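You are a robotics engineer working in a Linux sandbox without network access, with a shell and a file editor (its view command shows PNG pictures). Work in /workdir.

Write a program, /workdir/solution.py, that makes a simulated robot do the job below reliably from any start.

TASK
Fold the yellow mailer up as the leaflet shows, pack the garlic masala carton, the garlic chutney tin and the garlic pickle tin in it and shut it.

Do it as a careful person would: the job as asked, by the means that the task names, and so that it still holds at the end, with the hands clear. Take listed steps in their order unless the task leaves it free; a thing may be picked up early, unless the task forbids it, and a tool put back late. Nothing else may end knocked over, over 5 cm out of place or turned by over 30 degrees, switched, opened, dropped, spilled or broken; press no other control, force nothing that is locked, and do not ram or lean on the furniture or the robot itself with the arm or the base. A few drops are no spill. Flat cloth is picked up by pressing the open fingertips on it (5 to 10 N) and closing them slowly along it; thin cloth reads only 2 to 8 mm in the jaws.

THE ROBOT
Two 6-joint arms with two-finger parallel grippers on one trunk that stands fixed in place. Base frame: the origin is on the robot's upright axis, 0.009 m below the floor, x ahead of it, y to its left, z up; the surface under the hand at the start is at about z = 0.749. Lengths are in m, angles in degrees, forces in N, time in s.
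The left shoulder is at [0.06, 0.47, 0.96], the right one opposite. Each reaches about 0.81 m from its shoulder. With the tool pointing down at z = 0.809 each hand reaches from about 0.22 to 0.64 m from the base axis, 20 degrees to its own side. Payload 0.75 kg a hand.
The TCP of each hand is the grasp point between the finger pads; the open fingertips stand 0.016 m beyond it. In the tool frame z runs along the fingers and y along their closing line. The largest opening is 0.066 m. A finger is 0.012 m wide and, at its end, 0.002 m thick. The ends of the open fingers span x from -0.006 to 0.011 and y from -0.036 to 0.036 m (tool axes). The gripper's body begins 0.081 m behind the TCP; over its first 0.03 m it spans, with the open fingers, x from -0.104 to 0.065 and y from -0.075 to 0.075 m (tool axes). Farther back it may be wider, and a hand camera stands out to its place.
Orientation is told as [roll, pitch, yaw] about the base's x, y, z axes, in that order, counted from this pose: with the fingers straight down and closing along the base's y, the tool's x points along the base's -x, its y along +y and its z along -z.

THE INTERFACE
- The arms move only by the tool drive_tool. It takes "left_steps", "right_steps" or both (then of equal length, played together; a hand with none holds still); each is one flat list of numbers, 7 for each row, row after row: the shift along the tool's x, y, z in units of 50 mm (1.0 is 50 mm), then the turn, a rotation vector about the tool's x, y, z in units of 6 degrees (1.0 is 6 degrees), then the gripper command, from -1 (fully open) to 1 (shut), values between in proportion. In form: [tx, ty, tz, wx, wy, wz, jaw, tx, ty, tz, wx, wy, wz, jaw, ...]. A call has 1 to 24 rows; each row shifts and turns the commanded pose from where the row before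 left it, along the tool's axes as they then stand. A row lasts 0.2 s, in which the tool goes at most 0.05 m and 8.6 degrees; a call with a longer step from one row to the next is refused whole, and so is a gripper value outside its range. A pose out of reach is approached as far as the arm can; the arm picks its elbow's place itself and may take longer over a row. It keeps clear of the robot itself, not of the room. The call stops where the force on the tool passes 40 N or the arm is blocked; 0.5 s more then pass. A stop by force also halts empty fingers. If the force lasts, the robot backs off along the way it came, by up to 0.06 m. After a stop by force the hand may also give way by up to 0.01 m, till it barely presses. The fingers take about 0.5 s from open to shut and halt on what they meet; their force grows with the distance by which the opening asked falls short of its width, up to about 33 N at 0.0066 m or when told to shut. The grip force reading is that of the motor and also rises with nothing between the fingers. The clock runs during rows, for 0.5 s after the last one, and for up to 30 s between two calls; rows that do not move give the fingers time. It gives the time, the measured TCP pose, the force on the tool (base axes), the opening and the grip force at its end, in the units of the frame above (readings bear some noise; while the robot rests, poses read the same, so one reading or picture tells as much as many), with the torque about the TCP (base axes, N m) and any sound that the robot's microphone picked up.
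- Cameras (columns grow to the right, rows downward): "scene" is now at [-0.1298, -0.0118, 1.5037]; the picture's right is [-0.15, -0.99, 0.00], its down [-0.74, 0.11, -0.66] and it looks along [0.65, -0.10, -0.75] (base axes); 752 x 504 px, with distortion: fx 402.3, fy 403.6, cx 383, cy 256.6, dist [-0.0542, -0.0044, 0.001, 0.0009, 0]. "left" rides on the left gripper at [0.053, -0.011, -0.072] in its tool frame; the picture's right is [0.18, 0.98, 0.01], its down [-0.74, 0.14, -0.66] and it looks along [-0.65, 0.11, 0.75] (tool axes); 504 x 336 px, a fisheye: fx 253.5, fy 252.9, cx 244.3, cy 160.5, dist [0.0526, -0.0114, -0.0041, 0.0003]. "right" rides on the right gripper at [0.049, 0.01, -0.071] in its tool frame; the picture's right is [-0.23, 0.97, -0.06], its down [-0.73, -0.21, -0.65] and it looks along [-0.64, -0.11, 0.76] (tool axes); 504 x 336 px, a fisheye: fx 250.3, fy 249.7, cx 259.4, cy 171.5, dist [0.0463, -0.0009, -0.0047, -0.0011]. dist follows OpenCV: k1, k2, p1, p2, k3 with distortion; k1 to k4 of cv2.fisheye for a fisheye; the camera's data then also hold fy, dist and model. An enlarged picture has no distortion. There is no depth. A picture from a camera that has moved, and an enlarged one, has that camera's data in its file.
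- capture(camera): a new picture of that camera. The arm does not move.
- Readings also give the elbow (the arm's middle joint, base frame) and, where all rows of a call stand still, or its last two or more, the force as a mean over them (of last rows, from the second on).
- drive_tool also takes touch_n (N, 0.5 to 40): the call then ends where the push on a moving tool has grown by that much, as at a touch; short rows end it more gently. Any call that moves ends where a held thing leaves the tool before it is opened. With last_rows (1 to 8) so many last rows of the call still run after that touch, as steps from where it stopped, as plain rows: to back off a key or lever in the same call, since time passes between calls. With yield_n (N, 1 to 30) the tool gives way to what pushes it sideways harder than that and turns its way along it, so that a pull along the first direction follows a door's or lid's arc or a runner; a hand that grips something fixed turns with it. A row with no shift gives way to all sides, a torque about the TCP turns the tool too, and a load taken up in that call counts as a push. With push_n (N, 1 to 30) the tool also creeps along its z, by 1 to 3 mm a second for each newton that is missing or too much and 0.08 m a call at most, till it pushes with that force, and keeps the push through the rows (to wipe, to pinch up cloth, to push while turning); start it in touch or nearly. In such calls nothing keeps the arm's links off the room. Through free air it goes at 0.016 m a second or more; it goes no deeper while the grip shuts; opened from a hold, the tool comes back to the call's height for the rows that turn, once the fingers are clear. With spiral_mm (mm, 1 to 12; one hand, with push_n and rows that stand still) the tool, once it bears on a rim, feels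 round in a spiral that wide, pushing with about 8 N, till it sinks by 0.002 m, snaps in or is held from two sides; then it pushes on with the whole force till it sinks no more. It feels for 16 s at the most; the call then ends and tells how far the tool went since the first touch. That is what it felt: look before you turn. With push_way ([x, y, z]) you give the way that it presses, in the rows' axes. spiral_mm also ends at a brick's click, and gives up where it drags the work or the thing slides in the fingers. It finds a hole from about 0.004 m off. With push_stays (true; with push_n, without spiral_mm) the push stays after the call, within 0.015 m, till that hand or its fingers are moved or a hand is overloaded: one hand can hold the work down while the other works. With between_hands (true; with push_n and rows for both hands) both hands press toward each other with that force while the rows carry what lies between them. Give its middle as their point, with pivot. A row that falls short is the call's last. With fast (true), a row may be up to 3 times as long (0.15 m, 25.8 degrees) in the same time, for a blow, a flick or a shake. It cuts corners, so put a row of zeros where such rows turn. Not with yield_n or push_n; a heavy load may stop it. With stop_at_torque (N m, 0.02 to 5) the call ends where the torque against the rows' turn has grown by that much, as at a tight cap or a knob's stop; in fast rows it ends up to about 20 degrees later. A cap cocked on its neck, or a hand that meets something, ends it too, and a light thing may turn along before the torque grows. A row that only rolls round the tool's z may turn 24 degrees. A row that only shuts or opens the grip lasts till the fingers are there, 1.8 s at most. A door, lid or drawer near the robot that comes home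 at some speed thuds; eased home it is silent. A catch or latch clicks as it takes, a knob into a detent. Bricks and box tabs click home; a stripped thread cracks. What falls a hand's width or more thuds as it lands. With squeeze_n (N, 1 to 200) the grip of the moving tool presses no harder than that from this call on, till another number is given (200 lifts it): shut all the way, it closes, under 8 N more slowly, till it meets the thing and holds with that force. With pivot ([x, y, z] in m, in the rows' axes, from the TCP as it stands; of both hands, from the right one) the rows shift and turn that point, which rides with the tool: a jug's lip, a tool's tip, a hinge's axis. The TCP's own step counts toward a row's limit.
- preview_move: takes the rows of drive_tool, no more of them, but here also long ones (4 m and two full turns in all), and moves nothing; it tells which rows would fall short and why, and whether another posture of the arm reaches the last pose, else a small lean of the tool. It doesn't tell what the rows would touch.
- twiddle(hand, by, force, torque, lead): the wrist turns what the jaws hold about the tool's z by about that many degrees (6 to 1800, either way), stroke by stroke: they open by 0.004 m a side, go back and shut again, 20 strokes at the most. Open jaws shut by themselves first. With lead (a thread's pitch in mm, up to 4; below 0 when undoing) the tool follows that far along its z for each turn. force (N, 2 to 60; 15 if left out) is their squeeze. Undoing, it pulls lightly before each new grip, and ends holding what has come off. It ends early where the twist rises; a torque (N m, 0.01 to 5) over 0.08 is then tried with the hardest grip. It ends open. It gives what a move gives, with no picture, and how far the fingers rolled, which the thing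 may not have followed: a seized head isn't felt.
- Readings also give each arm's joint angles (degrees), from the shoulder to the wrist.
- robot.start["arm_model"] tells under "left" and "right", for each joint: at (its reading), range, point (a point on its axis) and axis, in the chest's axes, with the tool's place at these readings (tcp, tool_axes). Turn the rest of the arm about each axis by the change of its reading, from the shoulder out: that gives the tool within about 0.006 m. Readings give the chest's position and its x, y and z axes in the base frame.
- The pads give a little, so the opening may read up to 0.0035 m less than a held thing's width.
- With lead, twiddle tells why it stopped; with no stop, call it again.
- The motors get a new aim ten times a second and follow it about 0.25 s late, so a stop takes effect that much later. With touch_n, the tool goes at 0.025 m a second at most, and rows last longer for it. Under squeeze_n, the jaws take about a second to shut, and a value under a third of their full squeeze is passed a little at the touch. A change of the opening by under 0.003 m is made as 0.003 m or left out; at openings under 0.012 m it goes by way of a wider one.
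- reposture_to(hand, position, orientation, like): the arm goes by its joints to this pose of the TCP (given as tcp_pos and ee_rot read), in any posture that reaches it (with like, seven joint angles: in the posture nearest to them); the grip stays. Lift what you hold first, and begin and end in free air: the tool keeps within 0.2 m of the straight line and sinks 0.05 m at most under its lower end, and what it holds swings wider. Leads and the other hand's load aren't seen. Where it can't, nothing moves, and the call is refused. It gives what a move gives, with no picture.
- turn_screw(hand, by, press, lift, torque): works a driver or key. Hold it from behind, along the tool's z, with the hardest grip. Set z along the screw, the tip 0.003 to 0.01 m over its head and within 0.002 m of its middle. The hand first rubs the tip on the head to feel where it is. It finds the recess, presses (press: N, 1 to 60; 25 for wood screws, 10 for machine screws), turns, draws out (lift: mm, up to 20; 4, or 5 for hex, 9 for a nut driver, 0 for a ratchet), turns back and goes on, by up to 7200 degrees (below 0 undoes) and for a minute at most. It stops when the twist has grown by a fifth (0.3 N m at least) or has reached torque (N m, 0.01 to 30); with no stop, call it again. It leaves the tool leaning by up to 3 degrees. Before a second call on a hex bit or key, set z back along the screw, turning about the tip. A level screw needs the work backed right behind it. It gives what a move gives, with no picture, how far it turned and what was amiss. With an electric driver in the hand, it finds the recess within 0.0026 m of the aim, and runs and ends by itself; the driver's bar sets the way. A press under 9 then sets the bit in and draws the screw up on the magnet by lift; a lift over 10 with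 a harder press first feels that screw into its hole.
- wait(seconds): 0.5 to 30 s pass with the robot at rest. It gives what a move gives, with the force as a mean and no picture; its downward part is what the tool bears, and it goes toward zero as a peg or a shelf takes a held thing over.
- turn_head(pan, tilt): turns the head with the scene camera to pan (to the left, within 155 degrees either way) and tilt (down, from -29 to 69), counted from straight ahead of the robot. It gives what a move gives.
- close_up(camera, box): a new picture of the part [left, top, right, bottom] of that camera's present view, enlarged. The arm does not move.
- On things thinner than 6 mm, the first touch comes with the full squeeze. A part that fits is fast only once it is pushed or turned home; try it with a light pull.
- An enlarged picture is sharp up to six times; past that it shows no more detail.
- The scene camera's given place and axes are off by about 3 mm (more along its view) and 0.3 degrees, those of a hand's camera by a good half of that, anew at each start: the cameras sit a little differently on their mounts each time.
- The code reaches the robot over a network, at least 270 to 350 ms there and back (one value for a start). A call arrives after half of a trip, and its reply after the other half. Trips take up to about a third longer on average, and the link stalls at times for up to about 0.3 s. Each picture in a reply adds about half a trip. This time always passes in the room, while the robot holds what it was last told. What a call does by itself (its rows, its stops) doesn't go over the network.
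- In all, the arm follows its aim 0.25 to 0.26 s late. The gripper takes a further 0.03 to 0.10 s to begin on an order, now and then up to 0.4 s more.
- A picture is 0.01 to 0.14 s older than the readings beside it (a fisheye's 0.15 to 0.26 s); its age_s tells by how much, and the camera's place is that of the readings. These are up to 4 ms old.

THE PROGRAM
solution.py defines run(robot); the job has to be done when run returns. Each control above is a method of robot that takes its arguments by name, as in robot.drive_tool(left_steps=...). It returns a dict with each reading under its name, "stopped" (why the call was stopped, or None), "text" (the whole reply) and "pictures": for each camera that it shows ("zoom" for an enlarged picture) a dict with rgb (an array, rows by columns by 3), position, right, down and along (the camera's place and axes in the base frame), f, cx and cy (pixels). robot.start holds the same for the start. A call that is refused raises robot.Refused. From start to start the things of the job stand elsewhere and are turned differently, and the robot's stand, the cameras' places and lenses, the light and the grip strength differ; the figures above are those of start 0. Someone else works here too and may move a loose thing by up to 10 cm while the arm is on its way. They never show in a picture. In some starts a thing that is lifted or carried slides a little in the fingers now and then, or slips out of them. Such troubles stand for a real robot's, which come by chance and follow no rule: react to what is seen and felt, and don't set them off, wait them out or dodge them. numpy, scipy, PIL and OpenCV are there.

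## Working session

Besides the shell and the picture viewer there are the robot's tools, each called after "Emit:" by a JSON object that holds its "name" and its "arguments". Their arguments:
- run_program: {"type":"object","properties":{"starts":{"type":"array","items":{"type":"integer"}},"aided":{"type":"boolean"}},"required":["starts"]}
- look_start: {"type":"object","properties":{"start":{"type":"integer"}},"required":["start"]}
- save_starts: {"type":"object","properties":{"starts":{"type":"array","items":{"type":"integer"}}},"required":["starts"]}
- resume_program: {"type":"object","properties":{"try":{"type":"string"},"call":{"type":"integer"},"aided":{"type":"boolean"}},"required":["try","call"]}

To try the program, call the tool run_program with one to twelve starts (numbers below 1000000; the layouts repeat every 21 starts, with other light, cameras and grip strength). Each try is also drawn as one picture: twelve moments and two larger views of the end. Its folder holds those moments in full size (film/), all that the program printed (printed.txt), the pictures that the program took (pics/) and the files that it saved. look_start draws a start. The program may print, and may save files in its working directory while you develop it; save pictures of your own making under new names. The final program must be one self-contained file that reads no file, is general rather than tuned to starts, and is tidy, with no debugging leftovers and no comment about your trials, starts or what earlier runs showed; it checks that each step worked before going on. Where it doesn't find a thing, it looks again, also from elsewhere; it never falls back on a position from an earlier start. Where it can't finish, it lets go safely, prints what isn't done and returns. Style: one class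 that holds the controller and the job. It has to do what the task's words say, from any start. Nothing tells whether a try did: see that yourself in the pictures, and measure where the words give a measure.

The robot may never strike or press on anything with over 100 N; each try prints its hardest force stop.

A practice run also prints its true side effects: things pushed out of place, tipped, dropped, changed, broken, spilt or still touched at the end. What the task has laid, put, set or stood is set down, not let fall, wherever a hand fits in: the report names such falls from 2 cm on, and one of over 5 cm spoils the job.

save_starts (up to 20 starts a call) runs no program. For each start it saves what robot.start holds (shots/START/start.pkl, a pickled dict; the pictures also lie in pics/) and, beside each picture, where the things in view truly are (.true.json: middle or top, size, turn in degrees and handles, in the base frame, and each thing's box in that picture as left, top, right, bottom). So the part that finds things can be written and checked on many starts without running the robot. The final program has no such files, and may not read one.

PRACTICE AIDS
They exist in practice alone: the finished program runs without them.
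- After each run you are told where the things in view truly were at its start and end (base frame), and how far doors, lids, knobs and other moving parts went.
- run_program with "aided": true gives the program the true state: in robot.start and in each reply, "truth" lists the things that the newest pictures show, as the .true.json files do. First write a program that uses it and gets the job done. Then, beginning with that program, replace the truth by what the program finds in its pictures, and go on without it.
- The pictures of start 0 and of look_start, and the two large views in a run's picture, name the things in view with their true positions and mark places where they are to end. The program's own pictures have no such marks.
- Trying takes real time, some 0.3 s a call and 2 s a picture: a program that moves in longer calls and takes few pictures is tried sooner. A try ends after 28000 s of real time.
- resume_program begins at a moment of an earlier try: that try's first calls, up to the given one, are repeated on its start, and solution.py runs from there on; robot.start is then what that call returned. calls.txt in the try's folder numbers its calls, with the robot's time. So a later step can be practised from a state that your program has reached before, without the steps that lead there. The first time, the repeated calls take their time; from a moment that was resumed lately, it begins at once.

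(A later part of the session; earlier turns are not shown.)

Emit:
{"name": "run_program", "arguments": {"starts": [20,92,93,94,95,96,99,100,101,102], "aided": false}}

```text
start 20: the program ran to its end; ended at 1518 s after 632 calls; force stops 0; side effects: none; picture: runs/090_start20/film.png
truly, at the start (base frame, m): yellow mailer middle [0.304, -0.019, 0.734], turned -95.0 degrees; garlic masala carton middle [0.513, 0.333, 0.742], turned -36.0 degrees; yellow mailer inside top [0.308, -0.02, 0.736], turned -95.0 degrees; garlic chutney tin middle [0.609, -0.267, 0.743], turned -13.0 degrees; garlic pickle tin middle [0.458, -0.389, 0.744], turned 168.0 degrees; yellow mailer left outer wall middle [0.315, 0.11, 0.734], turned to 0.0 degrees (shut 90.0, open 0.0); yellow mailer left wall top middle [0.318, 0.145, 0.734], turned to 0.0 degrees (shut 90.0, open 0.0); yellow mailer right inner wall middle [0.286, -0.218, 0.734], turned to 0.0 degrees (shut 90.0, open 0.0); yellow mailer left back ear middle [0.406, 0.095, 0.734], turned to 0.0 degrees (shut 90.0, open 0.0); yellow mailer right wall top middle [0.289, -0.184, 0.734], turned to 0.0 degrees (shut 90.0, open 0.0); yellow mailer right back ear middle [0.384, -0.149, 0.734], turned to 0.0 degrees (shut 90.0, open 0.0); yellow mailer left inner wall middle [0.321, 0.179, 0.734], turned to 0.0 degrees (shut 90.0, open 0.0); yellow mailer right outer wall middle [0.292, -0.149, 0.734], turned to 0.0 degrees (shut 90.0, open 0.0); yellow mailer left front ear middle [0.223, 0.111, 0.734], turned to -0.0 degrees (shut 90.0, open 0.0); yellow mailer back wall middle [0.397, -0.027, 0.734], turned to -0.0 degrees (shut 90.0, open 0.0); yellow mailer right lid wing middle [0.479, -0.146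, 0.734], turned to 0.0 degrees (shut 90.0, open 0.0)
truly, at the end (base frame, m): yellow mailer middle [0.368, -0.004, 0.734], turned -76.0 degrees; garlic masala carton middle [0.364, 0.03, 0.745], turned 14.0 degrees; yellow mailer right wall top middle [0.391, -0.096, 0.797], turned to 88.8 degrees (shut 90.0, open 0.0); yellow mailer right front ear middle [0.358, -0.105, 0.765], turned to 89.5 degrees (shut 90.0, open 0.0); yellow mailer right outer wall middle [0.392, -0.099, 0.766], turned to 89.6 degrees (shut 90.0, open 0.0); yellow mailer right lid wing middle [0.39, -0.088, 0.772], turned to 89.3 degrees (shut 90.0, open 0.0); yellow mailer right inner wall middle [0.39, -0.093, 0.766], turned to 90.5 degrees (shut 90.0, open 0.0); yellow mailer front wall middle [0.308, -0.019, 0.766], turned to 89.4 degrees (shut 90.0, open 0.0); yellow mailer tuck flap middle [0.311, -0.019, 0.765], turned to 88.4 degrees (shut 90.0, open 0.0); yellow mailer lid middle [0.368, -0.004, 0.795], turned to 91.2 degrees (shut 90.0, open 0.0)
truly, parts that move: yellow mailer left outer wall turns from 90 (shut) to 0 (open) degrees: 0 at the start, -0.7 to 90.4 on the way, 89.6 at the end; yellow mailer left wall top turns from 90 (shut) to 0 (open) degrees: 0 at the start, 0 to 96.9 on the way, 90.8 at the end; yellow mailer right inner wall turns from 90 (shut) to 0 (open) degrees: 0 at the start, 0 to 100 on the way, 90.5 at the end; yellow mailer left back ear turns from 90 (shut) to 0 (open) degrees: 0 at the start, -6.4 to 134.6 on the way, 89.5 at the end; yellow mailer right wall top turns from 90 (shut) to 0 (open) degrees: 0 at the start, 0 to 95.9 on the way, 88.8 at the end; yellow mailer right back ear turns from 90 (shut) to 0 (open) degrees: 0 at the start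, -22 to 134.9 on the way, 89.5 at the end; yellow mailer left inner wall turns from 90 (shut) to 0 (open) degrees: 0 at the start, -0.1 to 102.5 on the way, 88.5 at the end; yellow mailer right outer wall turns from 90 (shut) to 0 (open) degrees: 0 at the start, -1 to 90.4 on the way, 89.6 at the end

start 92: the program ran to its end; ended at 1495 s after 590 calls; force stops 0; side effects: none; picture: runs/090_start92/film.png
truly, at the start (base frame, m): yellow mailer middle [0.343, 0.028, 0.733], turned -64.0 degrees; garlic masala carton middle [0.637, -0.146, 0.742], turned -34.0 degrees; yellow mailer inside top [0.347, 0.03, 0.735], turned -64.0 degrees; garlic chutney tin middle [0.596, -0.351, 0.742], turned -136.0 degrees; garlic pickle tin middle [0.481, 0.329, 0.743], turned 135.0 degrees; yellow mailer back wall middle [0.427, 0.069, 0.733], turned to -0.0 degrees (shut 90.0, open 0.0); yellow mailer left back ear middle [0.372, 0.178, 0.733], turned to 0.0 degrees (shut 90.0, open 0.0); yellow mailer right inner wall middle [0.431, -0.151, 0.733], turned to 0.0 degrees (shut 90.0, open 0.0); yellow mailer left lid wing middle [0.462, 0.209, 0.733], turned to 0.0 degrees (shut 90.0, open 0.0); yellow mailer right wall top middle [0.416, -0.12, 0.733], turned to 0.0 degrees (shut 90.0, open 0.0); yellow mailer lid middle [0.509, 0.109, 0.733], turned to -0.0 degrees (shut 90.0, open 0.0); yellow mailer left outer wall middle [0.286, 0.145, 0.733], turned to 0.0 degrees (shut 90.0, open 0.0); yellow mailer right front ear middle [0.314, -0.122, 0.733], turned to -0.0 degrees (shut 90.0, open 0.0); yellow mailer right outer wall middle [0.4, -0.089, 0.733], turned to 0.0 degrees (shut 90.0, open 0.0); yellow mailer left wall top middle [0.271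, 0.176, 0.733], turned to 0.0 degrees (shut 90.0, open 0.0); yellow mailer left inner wall middle [0.256, 0.207, 0.733], turned to 0.0 degrees (shut 90.0, open 0.0)
truly, at the end (base frame, m): yellow mailer middle [0.359, 0.001, 0.733], turned -74.0 degrees; garlic pickle tin middle [0.399, -0.022, 0.746], turned 100.0 degrees; yellow mailer right wall top middle [0.385, -0.091, 0.796], turned to 89.7 degrees (shut 90.0, open 0.0); yellow mailer right front ear middle [0.352, -0.1, 0.764], turned to 89.5 degrees (shut 90.0, open 0.0); yellow mailer right outer wall middle [0.386, -0.094, 0.765], turned to 89.6 degrees (shut 90.0, open 0.0); yellow mailer right lid wing middle [0.384, -0.083, 0.77], turned to 89.4 degrees (shut 90.0, open 0.0); yellow mailer right inner wall middle [0.384, -0.087, 0.765], turned to 89.6 degrees (shut 90.0, open 0.0); yellow mailer front wall middle [0.299, -0.017, 0.764], turned to 89.4 degrees (shut 90.0, open 0.0); yellow mailer tuck flap middle [0.302, -0.016, 0.763], turned to 88.4 degrees (shut 90.0, open 0.0); yellow mailer lid middle [0.359, 0.001, 0.794], turned to 91.2 degrees (shut 90.0, open 0.0)
truly, parts that move: yellow mailer back wall turns from 90 (shut) to 0 (open) degrees: -0 at the start, -0 to 143 on the way, 91 at the end; yellow mailer left back ear turns from 90 (shut) to 0 (open) degrees: 0 at the start, -22.7 to 135.4 on the way, 89.5 at the end; yellow mailer right inner wall turns from 90 (shut) to 0 (open) degrees: 0 at the start, -0.1 to 101.9 on the way, 89.6 at the end; yellow mailer left lid wing turns from 90 (shut) to 0 (open) degrees: 0 at the start, 0 to 148.2 on the way, 89.1 at the end; yellow mailer right wall top turns from 90 (shut) to 0 (open) degrees: 0 at the start, -0.2 to 98.1 on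 the way, 89.7 at the end; yellow mailer lid turns from 90 (shut) to 0 (open) degrees: -0 at the start, -8.3 to 91.5 on the way, 91.2 at the end; yellow mailer left outer wall turns from 90 (shut) to 0 (open) degrees: 0 at the start, -0.1 to 90.4 on the way, 89.6 at the end; yellow mailer right front ear turns from 90 (shut) to 0 (open) degrees: -0 at the start, -22.7 to 135.4 on the way, 89.5 at the end

start 93: the program ran to its end; ended at 1515 s after 621 calls; force stops 0; side effects: none; picture: runs/090_start93/film.png
truly, at the start (base frame, m): yellow mailer middle [0.346, 0.134, 0.744], turned -69.0 degrees; garlic masala carton middle [0.477, -0.107, 0.753], turned -150.0 degrees; yellow mailer inside top [0.35, 0.135, 0.745], turned -69.0 degrees; garlic chutney tin middle [0.302, -0.186, 0.752], turned 7.0 degrees; garlic pickle tin middle [0.326, 0.477, 0.755], turned -72.0 degrees; yellow mailer right front ear middle [0.305, -0.013, 0.744], turned to -0.0 degrees (shut 90.0, open 0.0); yellow mailer right wall top middle [0.406, -0.02, 0.744], turned to 0.0 degrees (shut 90.0, open 0.0); yellow mailer right outer wall middle [0.393, 0.013, 0.744], turned to 0.0 degrees (shut 90.0, open 0.0); yellow mailer left back ear middle [0.388, 0.281, 0.744], turned to 0.0 degrees (shut 90.0, open 0.0); yellow mailer right inner wall middle [0.418, -0.052, 0.744], turned to 0.0 degrees (shut 90.0, open 0.0); yellow mailer left wall top middle [0.287, 0.288, 0.744], turned to 0.0 degrees (shut 90.0, open 0.0); yellow mailer left outer wall middle [0.299, 0.255, 0.744], turned to 0.0 degrees (shut 90.0, open 0.0); yellow mailer left inner wall middle [0.274, 0.32, 0.744], turned to 0.0 degrees (shut 90.0, open 0.0); yellow mailer left lid wing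 middle [0.479, 0.304, 0.744], turned to 0.0 degrees (shut 90.0, open 0.0); yellow mailer right back ear middle [0.476, 0.053, 0.744], turned to 0.0 degrees (shut 90.0, open 0.0); yellow mailer front wall middle [0.26, 0.1, 0.744], turned to 0.0 degrees (shut 90.0, open 0.0)
truly, at the end (base frame, m): yellow mailer middle [0.354, 0.004, 0.744], turned -75.0 degrees; garlic pickle tin middle [0.397, -0.017, 0.758], turned -119.0 degrees; yellow mailer right wall top middle [0.379, -0.088, 0.807], turned to 88.3 degrees (shut 90.0, open 0.0); yellow mailer right front ear middle [0.346, -0.097, 0.774], turned to 89.5 degrees (shut 90.0, open 0.0); yellow mailer right outer wall middle [0.38, -0.092, 0.775], turned to 89.6 degrees (shut 90.0, open 0.0); yellow mailer right lid wing middle [0.377, -0.081, 0.781], turned to 89.2 degrees (shut 90.0, open 0.0); yellow mailer right inner wall middle [0.378, -0.085, 0.776], turned to 91.0 degrees (shut 90.0, open 0.0); yellow mailer front wall middle [0.295, -0.012, 0.775], turned to 89.3 degrees (shut 90.0, open 0.0); yellow mailer tuck flap middle [0.298, -0.011, 0.774], turned to 88.5 degrees (shut 90.0, open 0.0); yellow mailer lid middle [0.355, 0.004, 0.804], turned to 91.1 degrees (shut 90.0, open 0.0)
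truly, parts that move: yellow mailer right front ear turns from 90 (shut) to 0 (open) degrees: -0 at the start, -23.2 to 135.5 on the way, 89.5 at the end; yellow mailer right wall top turns from 90 (shut) to 0 (open) degrees: 0 at the start, 0 to 98.7 on the way, 88.3 at the end; yellow mailer right outer wall turns from 90 (shut) to 0 (open) degrees: 0 at the start, -1.9 to 90.4 on the way, 89.6 at the end; yellow mailer left back ear turns from 90 (shut) to 0 (open) degrees: 0 at the start, -23.6 to 134.2 on the way, 89.5 at the end; yellow mailer right inner wall turns from 90 (shut) to 0 (open) degrees: 0 at the start, -0.2 to 107.7 on the way, 91 at the end; yellow mailer left wall top turns from 90 (shut) to 0 (open) degrees: 0 at the start, 0 to 99.3 on the way, 89.8 at the end; yellow mailer left outer wall turns from 90 (shut) to 0 (open) degrees: 0 at the start, -2.8 to 90.4 on the way, 89.6 at the end; yellow mailer left inner wall turns from 90 (shut) to 0 (open) degrees: 0 at the start, 0 to 100.4 on the way, 89.6 at the end

start 94: the program ran to its end; ended at 1459 s after 591 calls; force stops 0; side effects: none; picture: runs/090_start94/film.png
truly, at the start (base frame, m): yellow mailer middle [0.289, 0.017, 0.733], turned -85.0 degrees; garlic masala carton middle [0.392, 0.355, 0.741], turned 79.0 degrees; yellow mailer inside top [0.293, 0.017, 0.734], turned -85.0 degrees; garlic chutney tin middle [0.573, -0.201, 0.741], turned -29.0 degrees; garlic pickle tin middle [0.437, -0.209, 0.744], turned -108.0 degrees; yellow mailer right back ear middle [0.392, -0.096, 0.733], turned to 0.0 degrees (shut 90.0, open 0.0); yellow mailer right wall top middle [0.304, -0.147, 0.733], turned to 0.0 degrees (shut 90.0, open 0.0); yellow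 mailer right outer wall middle [0.301, -0.113, 0.733], turned to 0.0 degrees (shut 90.0, open 0.0); yellow mailer right inner wall middle [0.307, -0.181, 0.733], turned to 0.0 degrees (shut 90.0, open 0.0); yellow mailer right lid wing middle [0.484, -0.076, 0.733], turned to 0.0 degrees (shut 90.0, open 0.0); yellow mailer back wall middle [0.382, 0.026, 0.733], turned to -0.0 degrees (shut 90.0, open 0.0); yellow mailer right front ear middle [0.209, -0.114, 0.733], turned to -0.0 degrees (shut 90.0, open 0.0); yellow mailer lid middle [0.473, 0.034, 0.733], turned to -0.0 degrees (shut 90.0, open 0.0); yellow mailer left back ear middle [0.369, 0.147, 0.733], turned to 0.0 degrees (shut 90.0, open 0.0); yellow mailer left outer wall middle [0.277, 0.146, 0.733], turned to 0.0 degrees (shut 90.0, open 0.0); yellow mailer left wall top middle [0.274, 0.181, 0.733], turned to 0.0 degrees (shut 90.0, open 0.0)
truly, at the end (base frame, m): yellow mailer middle [0.356, 0.004, 0.733], turned -75.0 degrees; garlic masala carton middle [0.351, 0.039, 0.744], turned 15.0 degrees; garlic chutney tin middle [0.355, -0.033, 0.744], turned 78.0 degrees; garlic pickle tin middle [0.399, -0.018, 0.747], turned -51.0 degrees; yellow mailer right wall top middle [0.381, -0.088, 0.796], turned to 89.5 degrees (shut 90.0, open 0.0); yellow mailer right front ear middle [0.348, -0.097, 0.763], turned to 89.5 degrees (shut 90.0, open 0.0); yellow mailer right outer wall middle [0.382, -0.091, 0.765], turned to 89.6 degrees (shut 90.0, open 0.0); yellow mailer right lid wing middle [0.379, -0.08, 0.77], turned to 89.4 degrees (shut 90.0, open 0.0); yellow mailer right inner wall middle [0.38, -0.084, 0.765], turned to 89.8 degrees (shut 90.0, open 0.0); yellow mailer right back ear middle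 [0.413, -0.079, 0.763], turned to 89.6 degrees (shut 90.0, open 0.0); yellow mailer front wall middle [0.296, -0.012, 0.764], turned to 89.4 degrees (shut 90.0, open 0.0); yellow mailer tuck flap middle [0.299, -0.011, 0.763], turned to 88.4 degrees (shut 90.0, open 0.0); yellow mailer lid middle [0.356, 0.004, 0.793], turned to 91.2 degrees (shut 90.0, open 0.0)
truly, parts that move: yellow mailer right back ear turns from 90 (shut) to 0 (open) degrees: 0 at the start, -6.7 to 135.1 on the way, 89.6 at the end; yellow mailer right wall top turns from 90 (shut) to 0 (open) degrees: 0 at the start, 0 to 98.1 on the way, 89.5 at the end; yellow mailer right outer wall turns from 90 (shut) to 0 (open) degrees: 0 at the start, -0.7 to 90.4 on the way, 89.6 at the end; yellow mailer right inner wall turns from 90 (shut) to 0 (open) degrees: 0 at the start, -0.1 to 102.2 on the way, 89.8 at the end; yellow mailer right lid wing turns from 90 (shut) to 0 (open) degrees: 0 at the start, -1 to 149.4 on the way, 89.4 at the end; yellow mailer back wall turns from 90 (shut) to 0 (open) degrees: -0 at the start, -0 to 143.5 on the way, 91 at the end; yellow mailer right front ear turns from 90 (shut) to 0 (open) degrees: -0 at the start, -19.9 to 135.5 on the way, 89.5 at the end; yellow mailer lid turns from 90 (shut) to 0 (open) degrees: -0 at the start, -7.9 to 91.5 on the way, 91.2 at the end

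start 95: the program ran to its end; ended at 1569 s after 624 calls; force stops 0; side effects: none; picture: runs/090_start95/film.png
truly, at the start (base frame, m): yellow mailer middle [0.335, 0.018, 0.733], turned -54.0 degrees; garlic masala carton middle [0.313, 0.273, 0.742], turned -149.0 degrees; yellow mailer inside top [0.338, 0.021, 0.735], turned -54.0 degrees; garlic chutney tin middle [0.483, -0.38, 0.742], turned -126.0 degrees; garlic pickle tin middle [0.673, -0.208, 0.743], turned -45.0 degrees; yellow mailer left back ear middle [0.336, 0.171, 0.733], turned to 0.0 degrees (shut 90.0, open 0.0); yellow mailer back wall middle [0.41, 0.074, 0.733], turned to -0.0 degrees (shut 90.0, open 0.0); yellow mailer left outer wall middle [0.258, 0.123, 0.733], turned to 0.0 degrees (shut 90.0, open 0.0); yellow mailer left wall top middle [0.237, 0.151, 0.733], turned to 0.0 degrees (shut 90.0, open 0.0); yellow mailer left inner wall middle [0.217, 0.179, 0.733], turned to 0.0 degrees (shut 90.0, open 0.0); yellow mailer left lid wing middle [0.419, 0.217, 0.733], turned to 0.0 degrees (shut 90.0, open 0.0); yellow mailer lid middle [0.484, 0.128, 0.733], turned to -0.0 degrees (shut 90.0, open 0.0); yellow mailer left front ear middle [0.189, 0.062, 0.733], turned to -0.0 degrees (shut 90.0, open 0.0); yellow mailer front wall middle [0.26, -0.037, 0.733], turned to 0.0 degrees (shut 90.0, open 0.0); yellow mailer right front ear middle [0.334, -0.135, 0.733], turned to -0.0 degrees (shut 90.0, open 0.0); yellow mailer right back ear middle [0.482, -0.026, 0.733], turned to 0.0 degrees (shut 90.0, open 0.0)
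truly, at the end (base frame, m): yellow mailer middle [0.347, -0.004, 0.733], turned -77.0 degrees; garlic masala carton middle [0.339, 0.036, 0.745], turned 14.0 degrees; yellow mailer right wall top middle [0.369, -0.097, 0.796], turned to 89.3 degrees (shut 90.0, open 0.0); yellow mailer right front ear middle [0.335, -0.105, 0.764], turned to 89.5 degrees (shut 90.0, open 0.0); yellow mailer right outer wall middle [0.369, -0.1, 0.765], turned to 89.6 degrees (shut 90.0, open 0.0); yellow mailer right lid wing middle [0.367, -0.089, 0.77], turned to 89.7 degrees (shut 90.0, open 0.0); yellow mailer right inner wall middle [0.368, -0.093, 0.765], turned to 90.0 degrees (shut 90.0, open 0.0); yellow mailer lid middle [0.347, -0.004, 0.794], turned to 91.0 degrees (shut 90.0, open 0.0); yellow mailer front wall middle [0.287, -0.018, 0.764], turned to 89.2 degrees (shut 90.0, open 0.0); yellow mailer tuck flap middle [0.29, -0.018, 0.763], turned to 88.6 degrees (shut 90.0, open 0.0); yellow mailer back wall middle [0.406, 0.01, 0.765], turned to 91.2 degrees (shut 90.0, open 0.0)
truly, parts that move: yellow mailer left back ear turns from 90 (shut) to 0 (open) degrees: 0 at the start, -22.1 to 134.3 on the way, 89.5 at the end; yellow mailer back wall turns from 90 (shut) to 0 (open) degrees: -0 at the start, -0 to 143.8 on the way, 91.2 at the end; yellow mailer left outer wall turns from 90 (shut) to 0 (open) degrees: 0 at the start, -1.9 to 90.4 on the way, 89.6 at the end; yellow mailer left wall top turns from 90 (shut) to 0 (open) degrees: 0 at the start, 0 to 98.3 on the way, 88.5 at the end; yellow mailer left inner wall turns from 90 (shut) to 0 (open) degrees: 0 at the start, -0.1 to 102.3 on the way, 90.9 at the end; yellow mailer left lid wing turns from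 90 (shut) to 0 (open) degrees: 0 at the start, 0 to 148.2 on the way, 89.1 at the end; yellow mailer lid turns from 90 (shut) to 0 (open) degrees: -0 at the start, -9.8 to 91 on the way, 91 at the end; yellow mailer left front ear turns from 90 (shut) to 0 (open) degrees: -0 at the start, -16.9 to 136.2 on the way, 89.5 at the end

start 96: the program ran to its end; ended at 1484 s after 602 calls; force stops 0; side effects: none; picture: runs/090_start96/film.png
truly, at the start (base frame, m): yellow mailer middle [0.27, -0.108, 0.742], turned -80.0 degrees; garlic masala carton middle [0.569, -0.23, 0.751], turned 175.0 degrees; yellow mailer inside top [0.274, -0.108, 0.744], turned -80.0 degrees; garlic chutney tin middle [0.322, 0.317, 0.751], turned -57.0 degrees; garlic pickle tin middle [0.439, -0.325, 0.752], turned -16.0 degrees; yellow mailer right inner wall middle [0.307, -0.304, 0.742], turned to 0.0 degrees (shut 90.0, open 0.0); yellow mailer right wall top middle [0.3, -0.271, 0.742], turned to 0.0 degrees (shut 90.0, open 0.0); yellow mailer right outer wall middle [0.294, -0.236, 0.742], turned to 0.0 degrees (shut 90.0, open 0.0); yellow mailer right back ear middle [0.383, -0.212, 0.742], turned to 0.0 degrees (shut 90.0, open 0.0); yellow mailer left back ear middle [0.338, 0.029, 0.742], turned to 0.0 degrees (shut 90.0, open 0.0); yellow mailer left wall top middle [0.241, 0.054, 0.742], turned to 0.0 degrees (shut 90.0, open 0.0); yellow mailer left lid wing middle [0.433, 0.034, 0.742], turned to 0.0 degrees (shut 90.0, open 0.0); yellow mailer left inner wall middle [0.234, 0.087, 0.742], turned to 0.0 degrees (shut 90.0, open 0.0); yellow mailer left outer wall middle [0.247, 0.019, 0.742], turned to 0.0 degrees (shut 90.0, open 0.0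); yellow mailer right front ear middle [0.202, -0.245, 0.742], turned to -0.0 degrees (shut 90.0, open 0.0); yellow mailer right lid wing middle [0.473, -0.183, 0.742], turned to 0.0 degrees (shut 90.0, open 0.0)
truly, at the end (base frame, m): yellow mailer middle [0.352, 0.003, 0.742], turned -74.0 degrees; garlic masala carton middle [0.345, 0.035, 0.754], turned 15.0 degrees; garlic chutney tin middle [0.343, -0.034, 0.754], turned -141.0 degrees; yellow mailer right wall top middle [0.378, -0.089, 0.805], turned to 88.1 degrees (shut 90.0, open 0.0); yellow mailer right front ear middle [0.345, -0.098, 0.773], turned to 89.5 degrees (shut 90.0, open 0.0); yellow mailer right outer wall middle [0.379, -0.092, 0.774], turned to 89.6 degrees (shut 90.0, open 0.0); yellow mailer right lid wing middle [0.377, -0.081, 0.78], turned to 89.1 degrees (shut 90.0, open 0.0); yellow mailer right inner wall middle [0.377, -0.085, 0.775], turned to 91.2 degrees (shut 90.0, open 0.0); yellow mailer right back ear middle [0.411, -0.08, 0.772], turned to 89.5 degrees (shut 90.0, open 0.0); yellow mailer front wall middle [0.293, -0.015, 0.774], turned to 89.4 degrees (shut 90.0, open 0.0); yellow mailer tuck flap middle [0.296, -0.014, 0.773], turned to 88.1 degrees (shut 90.0, open 0.0); yellow mailer lid middle [0.353, 0.003, 0.803], turned to 91.5 degrees (shut 90.0, open 0.0)
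truly, parts that move: yellow mailer right inner wall turns from 90 (shut) to 0 (open) degrees: 0 at the start, 0 to 101.8 on the way, 91.2 at the end; yellow mailer right wall top turns from 90 (shut) to 0 (open) degrees: 0 at the start, 0 to 98.6 on the way, 88.1 at the end; yellow mailer right outer wall turns from 90 (shut) to 0 (open) degrees: 0 at the start, -1 to 90.4 on the way, 89.6 at the end; yellow mailer right back ear turns from 90 (shut) to 0 (open) degrees: 0 at the start, -22.7 to 134.1 on the way, 89.5 at the end; yellow mailer left back ear turns from 90 (shut) to 0 (open) degrees: 0 at the start, -1 to 134.3 on the way, 89.5 at the end; yellow mailer left wall top turns from 90 (shut) to 0 (open) degrees: 0 at the start, -0.1 to 98.4 on the way, 90.4 at the end; yellow mailer left lid wing turns from 90 (shut) to 0 (open) degrees: 0 at the start, -0.9 to 148.4 on the way, 89.1 at the end; yellow mailer left inner wall turns from 90 (shut) to 0 (open) degrees: 0 at the start, -0.2 to 100.8 on the way, 88.9 at the end

start 99: the program ran to its end; ended at 1494 s after 595 calls; force stops 0; side effects: none; picture: runs/090_start99/film.png
truly, at the start (base frame, m): yellow mailer middle [0.335, 0.034, 0.745], turned -103.0 degrees; garlic masala carton middle [0.442, -0.309, 0.754], turned 47.0 degrees; yellow mailer inside top [0.339, 0.033, 0.747], turned -103.0 degrees; garlic chutney tin middle [0.551, 0.315, 0.754], turned 96.0 degrees; garlic pickle tin middle [0.417, -0.227, 0.756], turned 29.0 degrees; yellow mailer left outer wall middle [0.363, 0.161, 0.745], turned to 0.0 degrees (shut 90.0, open 0.0); yellow mailer left wall top middle [0.371, 0.195, 0.745], turned to 0.0 degrees (shut 90.0, open 0.0); yellow mailer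 left back ear middle [0.451, 0.134, 0.745], turned to 0.0 degrees (shut 90.0, open 0.0); yellow mailer left inner wall middle [0.379, 0.229, 0.745], turned to 0.0 degrees (shut 90.0, open 0.0); yellow mailer left front ear middle [0.272, 0.174, 0.745], turned to -0.0 degrees (shut 90.0, open 0.0); yellow mailer back wall middle [0.426, 0.014, 0.745], turned to -0.0 degrees (shut 90.0, open 0.0); yellow mailer left lid wing middle [0.54, 0.101, 0.745], turned to 0.0 degrees (shut 90.0, open 0.0); yellow mailer front wall middle [0.245, 0.054, 0.745], turned to 0.0 degrees (shut 90.0, open 0.0); yellow mailer lid middle [0.515, -0.006, 0.745], turned to -0.0 degrees (shut 90.0, open 0.0); yellow mailer right wall top middle [0.299, -0.127, 0.745], turned to 0.0 degrees (shut 90.0, open 0.0); yellow mailer right inner wall middle [0.292, -0.16, 0.745], turned to 0.0 degrees (shut 90.0, open 0.0)
truly, at the end (base frame, m): yellow mailer middle [0.35, 0.0, 0.745], turned -75.0 degrees; garlic masala carton middle [0.348, 0.032, 0.757], turned -166.0 degrees; garlic chutney tin middle [0.343, -0.035, 0.757], turned 29.0 degrees; yellow mailer right wall top middle [0.374, -0.092, 0.808], turned to 88.3 degrees (shut 90.0, open 0.0); yellow mailer right front ear middle [0.341, -0.101, 0.776], turned to 89.5 degrees (shut 90.0, open 0.0); yellow mailer right outer wall middle [0.375, -0.095, 0.777], turned to 89.6 degrees (shut 90.0, open 0.0); yellow mailer right lid wing middle [0.372, -0.084, 0.783], turned to 89.1 degrees (shut 90.0, open 0.0); yellow mailer right inner wall middle [0.373, -0.088, 0.777], turned to 91.0 degrees (shut 90.0, open 0.0); yellow mailer front wall middle [0.29, -0.015, 0.777], turned to 89.4 degrees (shut 90.0, open 0.0); yellow mailer tuck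 flap middle [0.293, -0.015, 0.776], turned to 88.4 degrees (shut 90.0, open 0.0); yellow mailer lid middle [0.35, 0.0, 0.806], turned to 91.2 degrees (shut 90.0, open 0.0)
truly, parts that move: yellow mailer left outer wall turns from 90 (shut) to 0 (open) degrees: 0 at the start, -0.8 to 90.4 on the way, 89.6 at the end; yellow mailer left wall top turns from 90 (shut) to 0 (open) degrees: 0 at the start, -0.7 to 98.2 on the way, 89.8 at the end; yellow mailer left back ear turns from 90 (shut) to 0 (open) degrees: 0 at the start, -6.8 to 134.6 on the way, 89.5 at the end; yellow mailer left inner wall turns from 90 (shut) to 0 (open) degrees: 0 at the start, -0.2 to 106.2 on the way, 89.6 at the end; yellow mailer left front ear turns from 90 (shut) to 0 (open) degrees: -0 at the start, -22.8 to 135.1 on the way, 89.5 at the end; yellow mailer back wall turns from 90 (shut) to 0 (open) degrees: -0 at the start, -0 to 143.2 on the way, 91 at the end; yellow mailer left lid wing turns from 90 (shut) to 0 (open) degrees: 0 at the start, -0.5 to 147.5 on the way, 89.1 at the end; yellow mailer front wall turns from 90 (shut) to 0 (open) degrees: 0 at the start, 0 to 144.3 on the way, 89.4 at the end

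start 100: the program ran to its end; ended at 1483 s after 603 calls; force stops 0; side effects: none; picture: runs/090_start100/film.png
truly, at the start (base frame, m): yellow mailer middle [0.307, 0.073, 0.743], turned -73.0 degrees; garlic masala carton middle [0.358, 0.38, 0.752], turned -147.0 degrees; yellow mailer inside top [0.311, 0.074, 0.744], turned -73.0 degrees; garlic chutney tin middle [0.46, -0.211, 0.751], turned 126.0 degrees; garlic pickle tin middle [0.551, -0.266, 0.754], turned 4.0 degrees; yellow mailer left back ear middle [0.36, 0.217, 0.743], turned to 0.0 degrees (shut 90.0, open 0.0); yellow mailer back wall middle [0.397, 0.1, 0.743], turned to -0.0 degrees (shut 90.0, open 0.0); yellow mailer left lid wing middle [0.453, 0.232, 0.743], turned to 0.0 degrees (shut 90.0, open 0.0); yellow mailer lid middle [0.484, 0.126, 0.743], turned to -0.0 degrees (shut 90.0, open 0.0); yellow mailer left outer wall middle [0.27, 0.197, 0.743], turned to 0.0 degrees (shut 90.0, open 0.0); yellow mailer left wall top middle [0.26, 0.231, 0.743], turned to 0.0 degrees (shut 90.0, open 0.0); yellow mailer left inner wall middle [0.25, 0.264, 0.743], turned to 0.0 degrees (shut 90.0, open 0.0); yellow mailer tuck flap middle [0.568, 0.151, 0.743], turned to -0.0 degrees (shut 90.0, open 0.0); yellow mailer right back ear middle [0.43, -0.018, 0.743], turned to 0.0 degrees (shut 90.0, open 0.0); yellow mailer right lid wing middle [0.517, 0.021, 0.743], turned to 0.0 degrees (shut 90.0, open 0.0); yellow mailer left front ear middle [0.184, 0.164, 0.743], turned to -0.0 degrees (shut 90.0, open 0.0)
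truly, at the end (base frame, m): yellow mailer middle [0.356, -0.003, 0.743], turned -76.0 degrees; garlic masala carton middle [0.351, 0.033, 0.755], turned -166.0 degrees; yellow mailer right wall top middle [0.379, -0.095, 0.806], turned to 89.7 degrees (shut 90.0, open 0.0); yellow mailer right front ear middle [0.346, -0.104, 0.773], turned to 89.5 degrees (shut 90.0, open 0.0); yellow mailer right outer wall middle [0.38, -0.098, 0.774], turned to 89.6 degrees (shut 90.0, open 0.0); yellow mailer right lid wing middle [0.378, -0.088, 0.781], turned to 89.2 degrees (shut 90.0, open 0.0); yellow mailer right inner wall middle [0.378, -0.092, 0.775], turned to 89.7 degrees (shut 90.0, open 0.0); yellow mailer front wall middle [0.296, -0.018, 0.774], turned to 89.4 degrees (shut 90.0, open 0.0); yellow mailer tuck flap middle [0.299, -0.018, 0.775], turned to 89.4 degrees (shut 90.0, open 0.0); yellow mailer lid middle [0.356, -0.003, 0.804], turned to 90.2 degrees (shut 90.0, open 0.0); yellow mailer back wall middle [0.415, 0.012, 0.774], turned to 91.0 degrees (shut 90.0, open 0.0)
truly, parts that move: yellow mailer left back ear turns from 90 (shut) to 0 (open) degrees: 0 at the start, -22.8 to 134.5 on the way, 89.5 at the end; yellow mailer back wall turns from 90 (shut) to 0 (open) degrees: -0 at the start, -0 to 143.2 on the way, 91 at the end; yellow mailer left lid wing turns from 90 (shut) to 0 (open) degrees: 0 at the start, 0 to 147.9 on the way, 89 at the end; yellow mailer lid turns from 90 (shut) to 0 (open) degrees: -0 at the start, -9.2 to 91.5 on the way, 90.2 at the end; yellow mailer left outer wall turns from 90 (shut) to 0 (open) degrees: 0 at the start, -1.7 to 90.4 on the way, 89.6 at the end; yellow mailer left wall top turns from 90 (shut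) to 0 (open) degrees: 0 at the start, 0 to 98.2 on the way, 90.3 at the end; yellow mailer left inner wall turns from 90 (shut) to 0 (open) degrees: 0 at the start, 0 to 99.7 on the way, 89.1 at the end; yellow mailer tuck flap turns from 90 (shut) to 0 (open) degrees: -0 at the start, -26.5 to 133.1 on the way, 89.4 at the end

start 101: the program ran to its end; ended at 1564 s after 656 calls; force stops 2, the hardest at 49 N; side effects: none; picture: runs/090_start101/film.png
truly, at the start (base frame, m): yellow mailer middle [0.25, -0.004, 0.732], turned -72.0 degrees; garlic masala carton middle [0.499, 0.284, 0.741], turned 53.0 degrees; yellow mailer inside top [0.254, -0.003, 0.733], turned -72.0 degrees; garlic chutney tin middle [0.539, -0.244, 0.741], turned 1.0 degrees; garlic pickle tin middle [0.416, -0.357, 0.742], turned -157.0 degrees; yellow mailer left back ear middle [0.301, 0.14, 0.732], turned to 0.0 degrees (shut 90.0, open 0.0); yellow mailer back wall middle [0.339, 0.024, 0.732], turned to -0.0 degrees (shut 90.0, open 0.0); yellow mailer left lid wing middle [0.394, 0.157, 0.732], turned to 0.0 degrees (shut 90.0, open 0.0); yellow mailer lid middle [0.426, 0.052, 0.732], turned to -0.0 degrees (shut 90.0, open 0.0); yellow mailer left outer wall middle [0.211, 0.12, 0.732], turned to 0.0 degrees (shut 90.0, open 0.0); yellow mailer right inner wall middle [0.311, -0.194, 0.732], turned to 0.0 degrees (shut 90.0, open 0.0); yellow mailer left wall top middle [0.201, 0.153, 0.732], turned to 0.0 degrees (shut 90.0, open 0.0); yellow mailer right wall top middle [0.3, -0.161, 0.732], turned to 0.0 degrees (shut 90.0, open 0.0); yellow mailer left inner wall middle [0.19, 0.186, 0.732], turned to 0.0 degrees (shut 90.0, open 0.0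); yellow mailer tuck flap middle [0.51, 0.078, 0.732], turned to -0.0 degrees (shut 90.0, open 0.0); yellow mailer right back ear middle [0.375, -0.093, 0.732], turned to 0.0 degrees (shut 90.0, open 0.0)
truly, at the end (base frame, m): yellow mailer middle [0.358, -0.003, 0.732], turned -75.0 degrees; garlic masala carton middle [0.35, 0.037, 0.744], turned 15.0 degrees; garlic chutney tin middle [0.35, -0.039, 0.744], turned 105.0 degrees; garlic pickle tin middle [0.397, -0.022, 0.745], turned -80.0 degrees; yellow mailer right wall top middle [0.383, -0.095, 0.795], turned to 87.9 degrees (shut 90.0, open 0.0); yellow mailer right front ear middle [0.35, -0.104, 0.763], turned to 89.5 degrees (shut 90.0, open 0.0); yellow mailer right outer wall middle [0.384, -0.098, 0.764], turned to 89.6 degrees (shut 90.0, open 0.0); yellow mailer right lid wing middle [0.381, -0.087, 0.769], turned to 89.1 degrees (shut 90.0, open 0.0); yellow mailer right inner wall middle [0.382, -0.091, 0.764], turned to 91.4 degrees (shut 90.0, open 0.0); yellow mailer front wall middle [0.298, -0.019, 0.763], turned to 89.2 degrees (shut 90.0, open 0.0); yellow mailer tuck flap middle [0.301, -0.018, 0.762], turned to 88.6 degrees (shut 90.0, open 0.0); yellow mailer lid middle [0.358, -0.003, 0.793], turned to 91.0 degrees (shut 90.0, open 0.0)
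truly, parts that move: yellow mailer left back ear turns from 90 (shut) to 0 (open) degrees: 0 at the start, -23.8 to 135.1 on the way, 89.5 at the end; yellow mailer back wall turns from 90 (shut) to 0 (open) degrees: -0 at the start, -0 to 144.1 on the way, 91.2 at the end; yellow mailer left lid wing turns from 90 (shut) to 0 (open) degrees: 0 at the start, 0 to 147 on the way, 89.1 at the end; yellow mailer lid turns from 90 (shut) to 0 (open) degrees: -0 at the start, -9.4 to 91 on the way, 91 at the end; yellow mailer left outer wall turns from 90 (shut) to 0 (open) degrees: 0 at the start, -2.8 to 90.4 on the way, 89.6 at the end; yellow mailer right inner wall turns from 90 (shut) to 0 (open) degrees: 0 at the start, -0.5 to 106.5 on the way, 91.4 at the end; yellow mailer left wall top turns from 90 (shut) to 0 (open) degrees: 0 at the start, 0 to 98.2 on the way, 88.6 at the end; yellow mailer right wall top turns from 90 (shut) to 0 (open) degrees: 0 at the start, -0.6 to 97.7 on the way, 87.9 at the end
Trouble with raising the front wall: the right hand has met something.
Trouble with raising the front wall: the right hand has met something.

start 102: the program ran to its end; ended at 1486 s after 604 calls; force stops 0; side effects: none; picture: runs/090_start102/film.png
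truly, at the start (base frame, m): yellow mailer middle [0.29, -0.037, 0.739], turned -75.0 degrees; garlic masala carton middle [0.579, -0.212, 0.748], turned 41.0 degrees; yellow mailer inside top [0.294, -0.036, 0.741], turned -75.0 degrees; garlic chutney tin middle [0.605, -0.328, 0.749], turned -153.0 degrees; garlic pickle tin middle [0.291, 0.337, 0.75], turned -61.0 degrees; yellow mailer left back ear middle [0.347, 0.105, 0.739], turned to 0.0 degrees (shut 90.0, open 0.0); yellow mailer right inner wall middle [0.342, -0.229, 0.739], turned to 0.0 degrees (shut 90.0, open 0.0); yellow mailer back wall middle [0.38, -0.012, 0.739], turned to -0.0 degrees (shut 90.0, open 0.0); yellow mailer right wall top middle [0.333, -0.196, 0.739], turned to 0.0 degrees (shut 90.0, open 0.0); yellow mailer left outer wall middle [0.257, 0.089, 0.739], turned to 0.0 degrees (shut 90.0, open 0.0); yellow mailer left lid wing middle [0.441, 0.118, 0.739], turned to 0.0 degrees (shut 90.0, open 0.0); yellow mailer left wall top middle [0.248, 0.123, 0.739], turned to 0.0 degrees (shut 90.0, open 0.0); yellow mailer right outer wall middle [0.324, -0.162, 0.739], turned to 0.0 degrees (shut 90.0, open 0.0); yellow mailer right back ear middle [0.411, -0.131, 0.739], turned to 0.0 degrees (shut 90.0, open 0.0); yellow mailer lid middle [0.469, 0.011, 0.739], turned to -0.0 degrees (shut 90.0, open 0.0); yellow mailer left inner wall middle [0.239, 0.156, 0.739], turned to 0.0 degrees (shut 90.0, open 0.0)
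truly, at the end (base frame, m): yellow mailer middle [0.355, -0.003, 0.739], turned -75.0 degrees; garlic pickle tin middle [0.396, -0.027, 0.753], turned -126.0 degrees; yellow mailer right wall top middle [0.379, -0.095, 0.803], turned to 88.8 degrees (shut 90.0, open 0.0); yellow mailer right front ear middle [0.346, -0.104, 0.77], turned to 89.5 degrees (shut 90.0, open 0.0); yellow mailer right outer wall middle [0.38, -0.098, 0.771], turned to 89.6 degrees (shut 90.0, open 0.0); yellow mailer right lid wing middle [0.378, -0.087, 0.777], turned to 89.8 degrees (shut 90.0, open 0.0); yellow mailer right inner wall middle [0.378, -0.092, 0.772], turned to 90.5 degrees (shut 90.0, open 0.0); yellow mailer front wall middle [0.296, -0.019, 0.771], turned to 89.4 degrees (shut 90.0, open 0.0); yellow mailer tuck flap middle [0.298, -0.018, 0.77], turned to 88.4 degrees (shut 90.0, open 0.0); yellow mailer lid middle [0.356, -0.003, 0.8], turned to 91.2 degrees (shut 90.0, open 0.0)
truly, parts that move: yellow mailer left back ear turns from 90 (shut) to 0 (open) degrees: 0 at the start, -22.7 to 134.8 on the way, 89.5 at the end; yellow mailer right inner wall turns from 90 (shut) to 0 (open) degrees: 0 at the start, -0.2 to 106.7 on the way, 90.5 at the end; yellow mailer back wall turns from 90 (shut) to 0 (open) degrees: -0 at the start, -0 to 143.4 on the way, 91 at the end; yellow mailer right wall top turns from 90 (shut) to 0 (open) degrees: 0 at the start, -0.7 to 98.2 on the way, 88.8 at the end; yellow mailer left outer wall turns from 90 (shut) to 0 (open) degrees: 0 at the start, -1.3 to 90.4 on the way, 89.6 at the end; yellow mailer left lid wing turns from 90 (shut) to 0 (open) degrees: 0 at the start, 0 to 147.9 on the way, 89.1 at the end; yellow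 mailer left wall top turns from 90 (shut) to 0 (open) degrees: 0 at the start, 0 to 98.4 on the way, 89.4 at the end; yellow mailer right outer wall turns from 90 (shut) to 0 (open) degrees: 0 at the start, -0.1 to 90.4 on the way, 89.6 at the end
```

```bash
cd /workdir; grep -n -i "stop" runs/090_start101/calls.txt | cut -c1-300; sed -n '3,5p' runs/090_start101/calls.txt | cut -c1-200; sed -n 1,178p src/e_fold.py
```

```text
3 5.0 s drive_tool
4 6.4 s turn_head
5 6.7 s capture
    # ------------------------------------------------------------------ moves on the card

    def hold(self, h, place, spots, tilts, z=0, gap=56, force=11, spin=-90):
        """Hold the mailer down with the open fingers' tips, at the first spot within reach.

        If a place is given, the mailer is brought there first.
        """
        def at(choice, height=10, out=0, push=0):
            x, y, tilt = choice
            tips = hand((x - out / 10, y + out, z + height), tilt, spin=spin)
            return self.at(h, tips, gap, (0, 0, -push))

        for _ in range(5):
            if place is not None:
                self.relocate(place)
            best = self.easiest(h, [(*spot, tilt) for spot in spots for tilt in tilts], at)
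            self.go(h, at(best, 125 - z, 200 - best[1]))
            if self.look():
                self.move({h: [at(best, 100 - z, 8), at(best, 25)]}, free=True)
                self.move({h: at(best, 11)}, free=True)
                self.move({h: [at(best, 4), at(best, 4, 0, force)]}, step=3, firm=True)
                if self.look():
                    return
                self.leave(h)
            self.home(LEFT, RIGHT)
        raise RuntimeError("the mailer does not stay under the hand")

    def leave(self, h):
        """Take a hand up off the mailer and out to its own side."""
        _, y, z = apply(inv(self.mailer), self.tips(h)[:3, 3])
        up, out = max(25, 90 - z), max(30, 215 - y * SIDE[h])
        self.move({h: self.by(h, (0, 0, 10))}, step=5)
        self.move({h: [self.by(h, (0, 0, up)), self.by(h, (-10, out, up + 40))]})

    def grab_wall(self, h):
        """Hold the finished tray by a side wall, leaning as far off the lid as the deck allows."""
        def at(lean, shift=0, gap=0, push=0):
            return self.at(h, hand(np.add((-40, 94.7, 42), shift), lean=lean), gap, (0, 0, -push))

        for _ in range(6):
            if self.on_wall == h:
                return self.look()
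            best = self.easiest(h, range(30, 9, -4), at, 8)
            self.go(h, at(best, (-10, 70, 80), 34))
            if self.look():
                self.move({h: at(best, (-10, 0, 40), 34)}, free=True)
                self.move({h: at(best, gap=34)})
                self.move({h: at(best)}, still=3, squeeze_n=200)
                self.on_wall = h
                if 6 < self.width(h) < 13:
                    self.move({h: at(best, push=8)})
                else:
                    self.free_wall()
        raise RuntimeError("the tray's wall cannot be grasped")

    def free_wall(self):
        h, self.on_wall = self.on_wall, None
        self.move({h: self.by(h)})
        self.move({h: self.by(h, gap=30)}, still=2)
        self.move({h: [self.by(h, (-12, 0, 40)), self.by(h, (-10, 140, 80))]})

    def lift_edge(self, h, name, x, y, radius, force):
        """Bend a flat panel up by the friction of the shut fingers on its free edge.

        The other hand, which holds the mailer down, pushes back.
        """
        def at(angle, out, up, push=0):
            point = x, y + radius * cos(angle) + out, radius * sin(angle) + up
            tips = self.at(h, hand(point, 7, lean=best))[0]
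            return tips, 0, push * unit((holder - tips)[:3, 3] * [1, 1, 0])

        def stroke(way, step):
            self.move({h: way, other: [(holder, self.gap[other], press - 0.8 * push)
                                       for _, _, push in way]}, step, firm=True)

        other = OTHER[h]
        holder, press = self.tips(other), self.force[other]
        best = self.easiest(h, (0, -8, -16, -24),
                            lambda lean: self.at(h, hand((x, y + radius + 25, 5), 7, lean=lean)), 8)
        for depth, more in ((4, 0), (4.5, 0.5), (3.5, 1), (5, -0.5), (2.5, 0.5), (6, 1.5), (4, 0)):
            start, push = self.slope(h, name), force + more
            self.go(h, at(0, 25, 70))
            self.move({h: at(0, 10, 20)}, free=True, squeeze_n=200)
            self.move({h: at(0, 9, 5)}, free=True)
            self.move({h: at(0, 9, -depth)}, step=3, firm=True)
            landed = apply(self.tool(h, self.joints(h)), TIP)[2] - self.mailer[2, 3]
            angles = np.linspace(0, 57, 6)[1:]
            if start < 4:
                stroke([at(0, 2, landed - 1, push)], 2)
                stroke([at(0, 0, landed + 4, push)], 1)
                stroke([at(angle, min(angle / 20, 2), landed, np.interp(angle, (36, 60), (push, 2)))
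                        for angle in angles], 3)
            else:
                stroke([at(0, 2, landed - 1), at(0, -8, landed + 4)], 1.5)
                stroke([at(angle, -8, 0) for angle in angles], 3)
            stroke([at(29, 4, 0), at(29, 25, 5), at(29, 45, 55)], 12)
            self.look(h, **{name: (0, 76)})
            if self.slope(h, name) > 17:
                return
        raise RuntimeError(f"the {h} {name} does not come up off the table")

    def pinch(self, h, name, point, toward, bend=1, spin=0, gap=40, back=50, **angles):
        """Take a panel by its faces, coming along its plane; angles bend it as the jaws shut."""
        grip, angles = hand((*point, 0), 90, toward, spin), {**self.angles(h), **angles}
        now, held = frame(name, self.angles(h)) @ grip, frame(name, angles) @ grip

        def at(off, up=0, opening=gap):
            x, y, z = apply(now, (0, 0, -off))
            z = up + max(z, 5.5 + abs(held[2, 1]) * gap / 2)
            return self.at(h, pose((x, y, z), held[:3, :3]), opening)

        self.go(h, at(back + 15, 25), bend)
        self.move({h: at(back)}, free=True)
        self.move({h: [at(25), at(8), at(0)]}, step=10)
        self.move({h: at(0, 0, 8)}, still=1, squeeze_n=200)
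        self.move({h: self.at(h, held)}, still=2)
        self.pinched[h] = name, grip
        if self.has_card(h):
            self.expect(h, **angles)
        return self.has_card(h)

    def regrip(self, h, name, point, toward):
        """Slide the jaws along the card that they hold, and pinch it at another point."""
        if self.has_card(h):
            self.pinched[h] = name, hand((*point, 0), 90, toward)
            held = frame(name, self.angles(h)) @ self.pinched[h][1]
            self.move({h: self.by(h, gap=16)}, still=1)
            self.move({h: self.at(h, held @ pose((0, 0, -10)), 16)}, step=10, free=True)
            self.move({h: self.at(h, held, 8)}, step=4, still=1)
            self.move({h: self.at(h, held)}, still=2)

    def has_card(self, h):
        return 0.8 < self.width(h) < 6

    def turn(self, h, mailer=None, hold=0, **goal):
        """Bend creases to these angles by the pinched panel, and slide the mailer to a pose."""
        if not self.has_card(h):
            return
        (name, grip), start = self.pinched[h], self.angles(h)
        mailer = self.mailer if mailer is None else mailer
        count = np.ceil(max([steps_between(self.mailer, mailer, 12, 4),
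                             *(abs(goal[key] - start[key]) / 5 for key in goal)]))
        way = []
        for share in np.arange(1, count + 1) / count:
            angles = {key: a + (goal.get(key, a) - a) * share for key, a in start.items()}
            way.append(self.at(h, frame(name, angles) @ grip,
                               mailer=blend(self.mailer, mailer, share)))
        self.move({h: way}, step=12, turn=8)
        self.mailer = mailer
        self.expect(h, **goal)
        if hold:
            self.wait(hold)

    def release(self, h, gap=30, back=60, away=(0, 40, 50)):
        self.move({h: self.by(h, gap=gap)}, still=1)
        self.move({h: self.by(h, (0, 0, 8), back)}, step=15)
        self.move({h: self.by(h, away)})

    def relocate(self, place, near=(25, 8)):
        """Slide the mailer to a pose, unless it is near it: by a side wall, or else by a wing."""
        for _ in range(3):
            if steps_between(self.mailer, place, *near) < 1:
                return
            h = RIGHT if heading(self.mailer) + heading(place) > self.mailer[1, 3] / 3 else LEFT
            if self.rolled(h):
                self.grab_wall(h)
                tips = pose((0, 0, 3)) @ inv(self.mailer) @ self.tips(h)
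                self.move({h: [(blend(self.mailer, place, share) @ tips, 0, np.zeros(3))
                               for share in (0, 0.5, 1)]}, step=6, turn=2)
                self.mailer = place
                self.free_wall()
            else:
                self.pinch(h, "wing", (205, 120), 30, gap=30)
                self.turn(h, place)
                self.release(h, away=(0, 90, 20))
            self.look()

    # ------------------------------------------------------------------ the steps of the job
```

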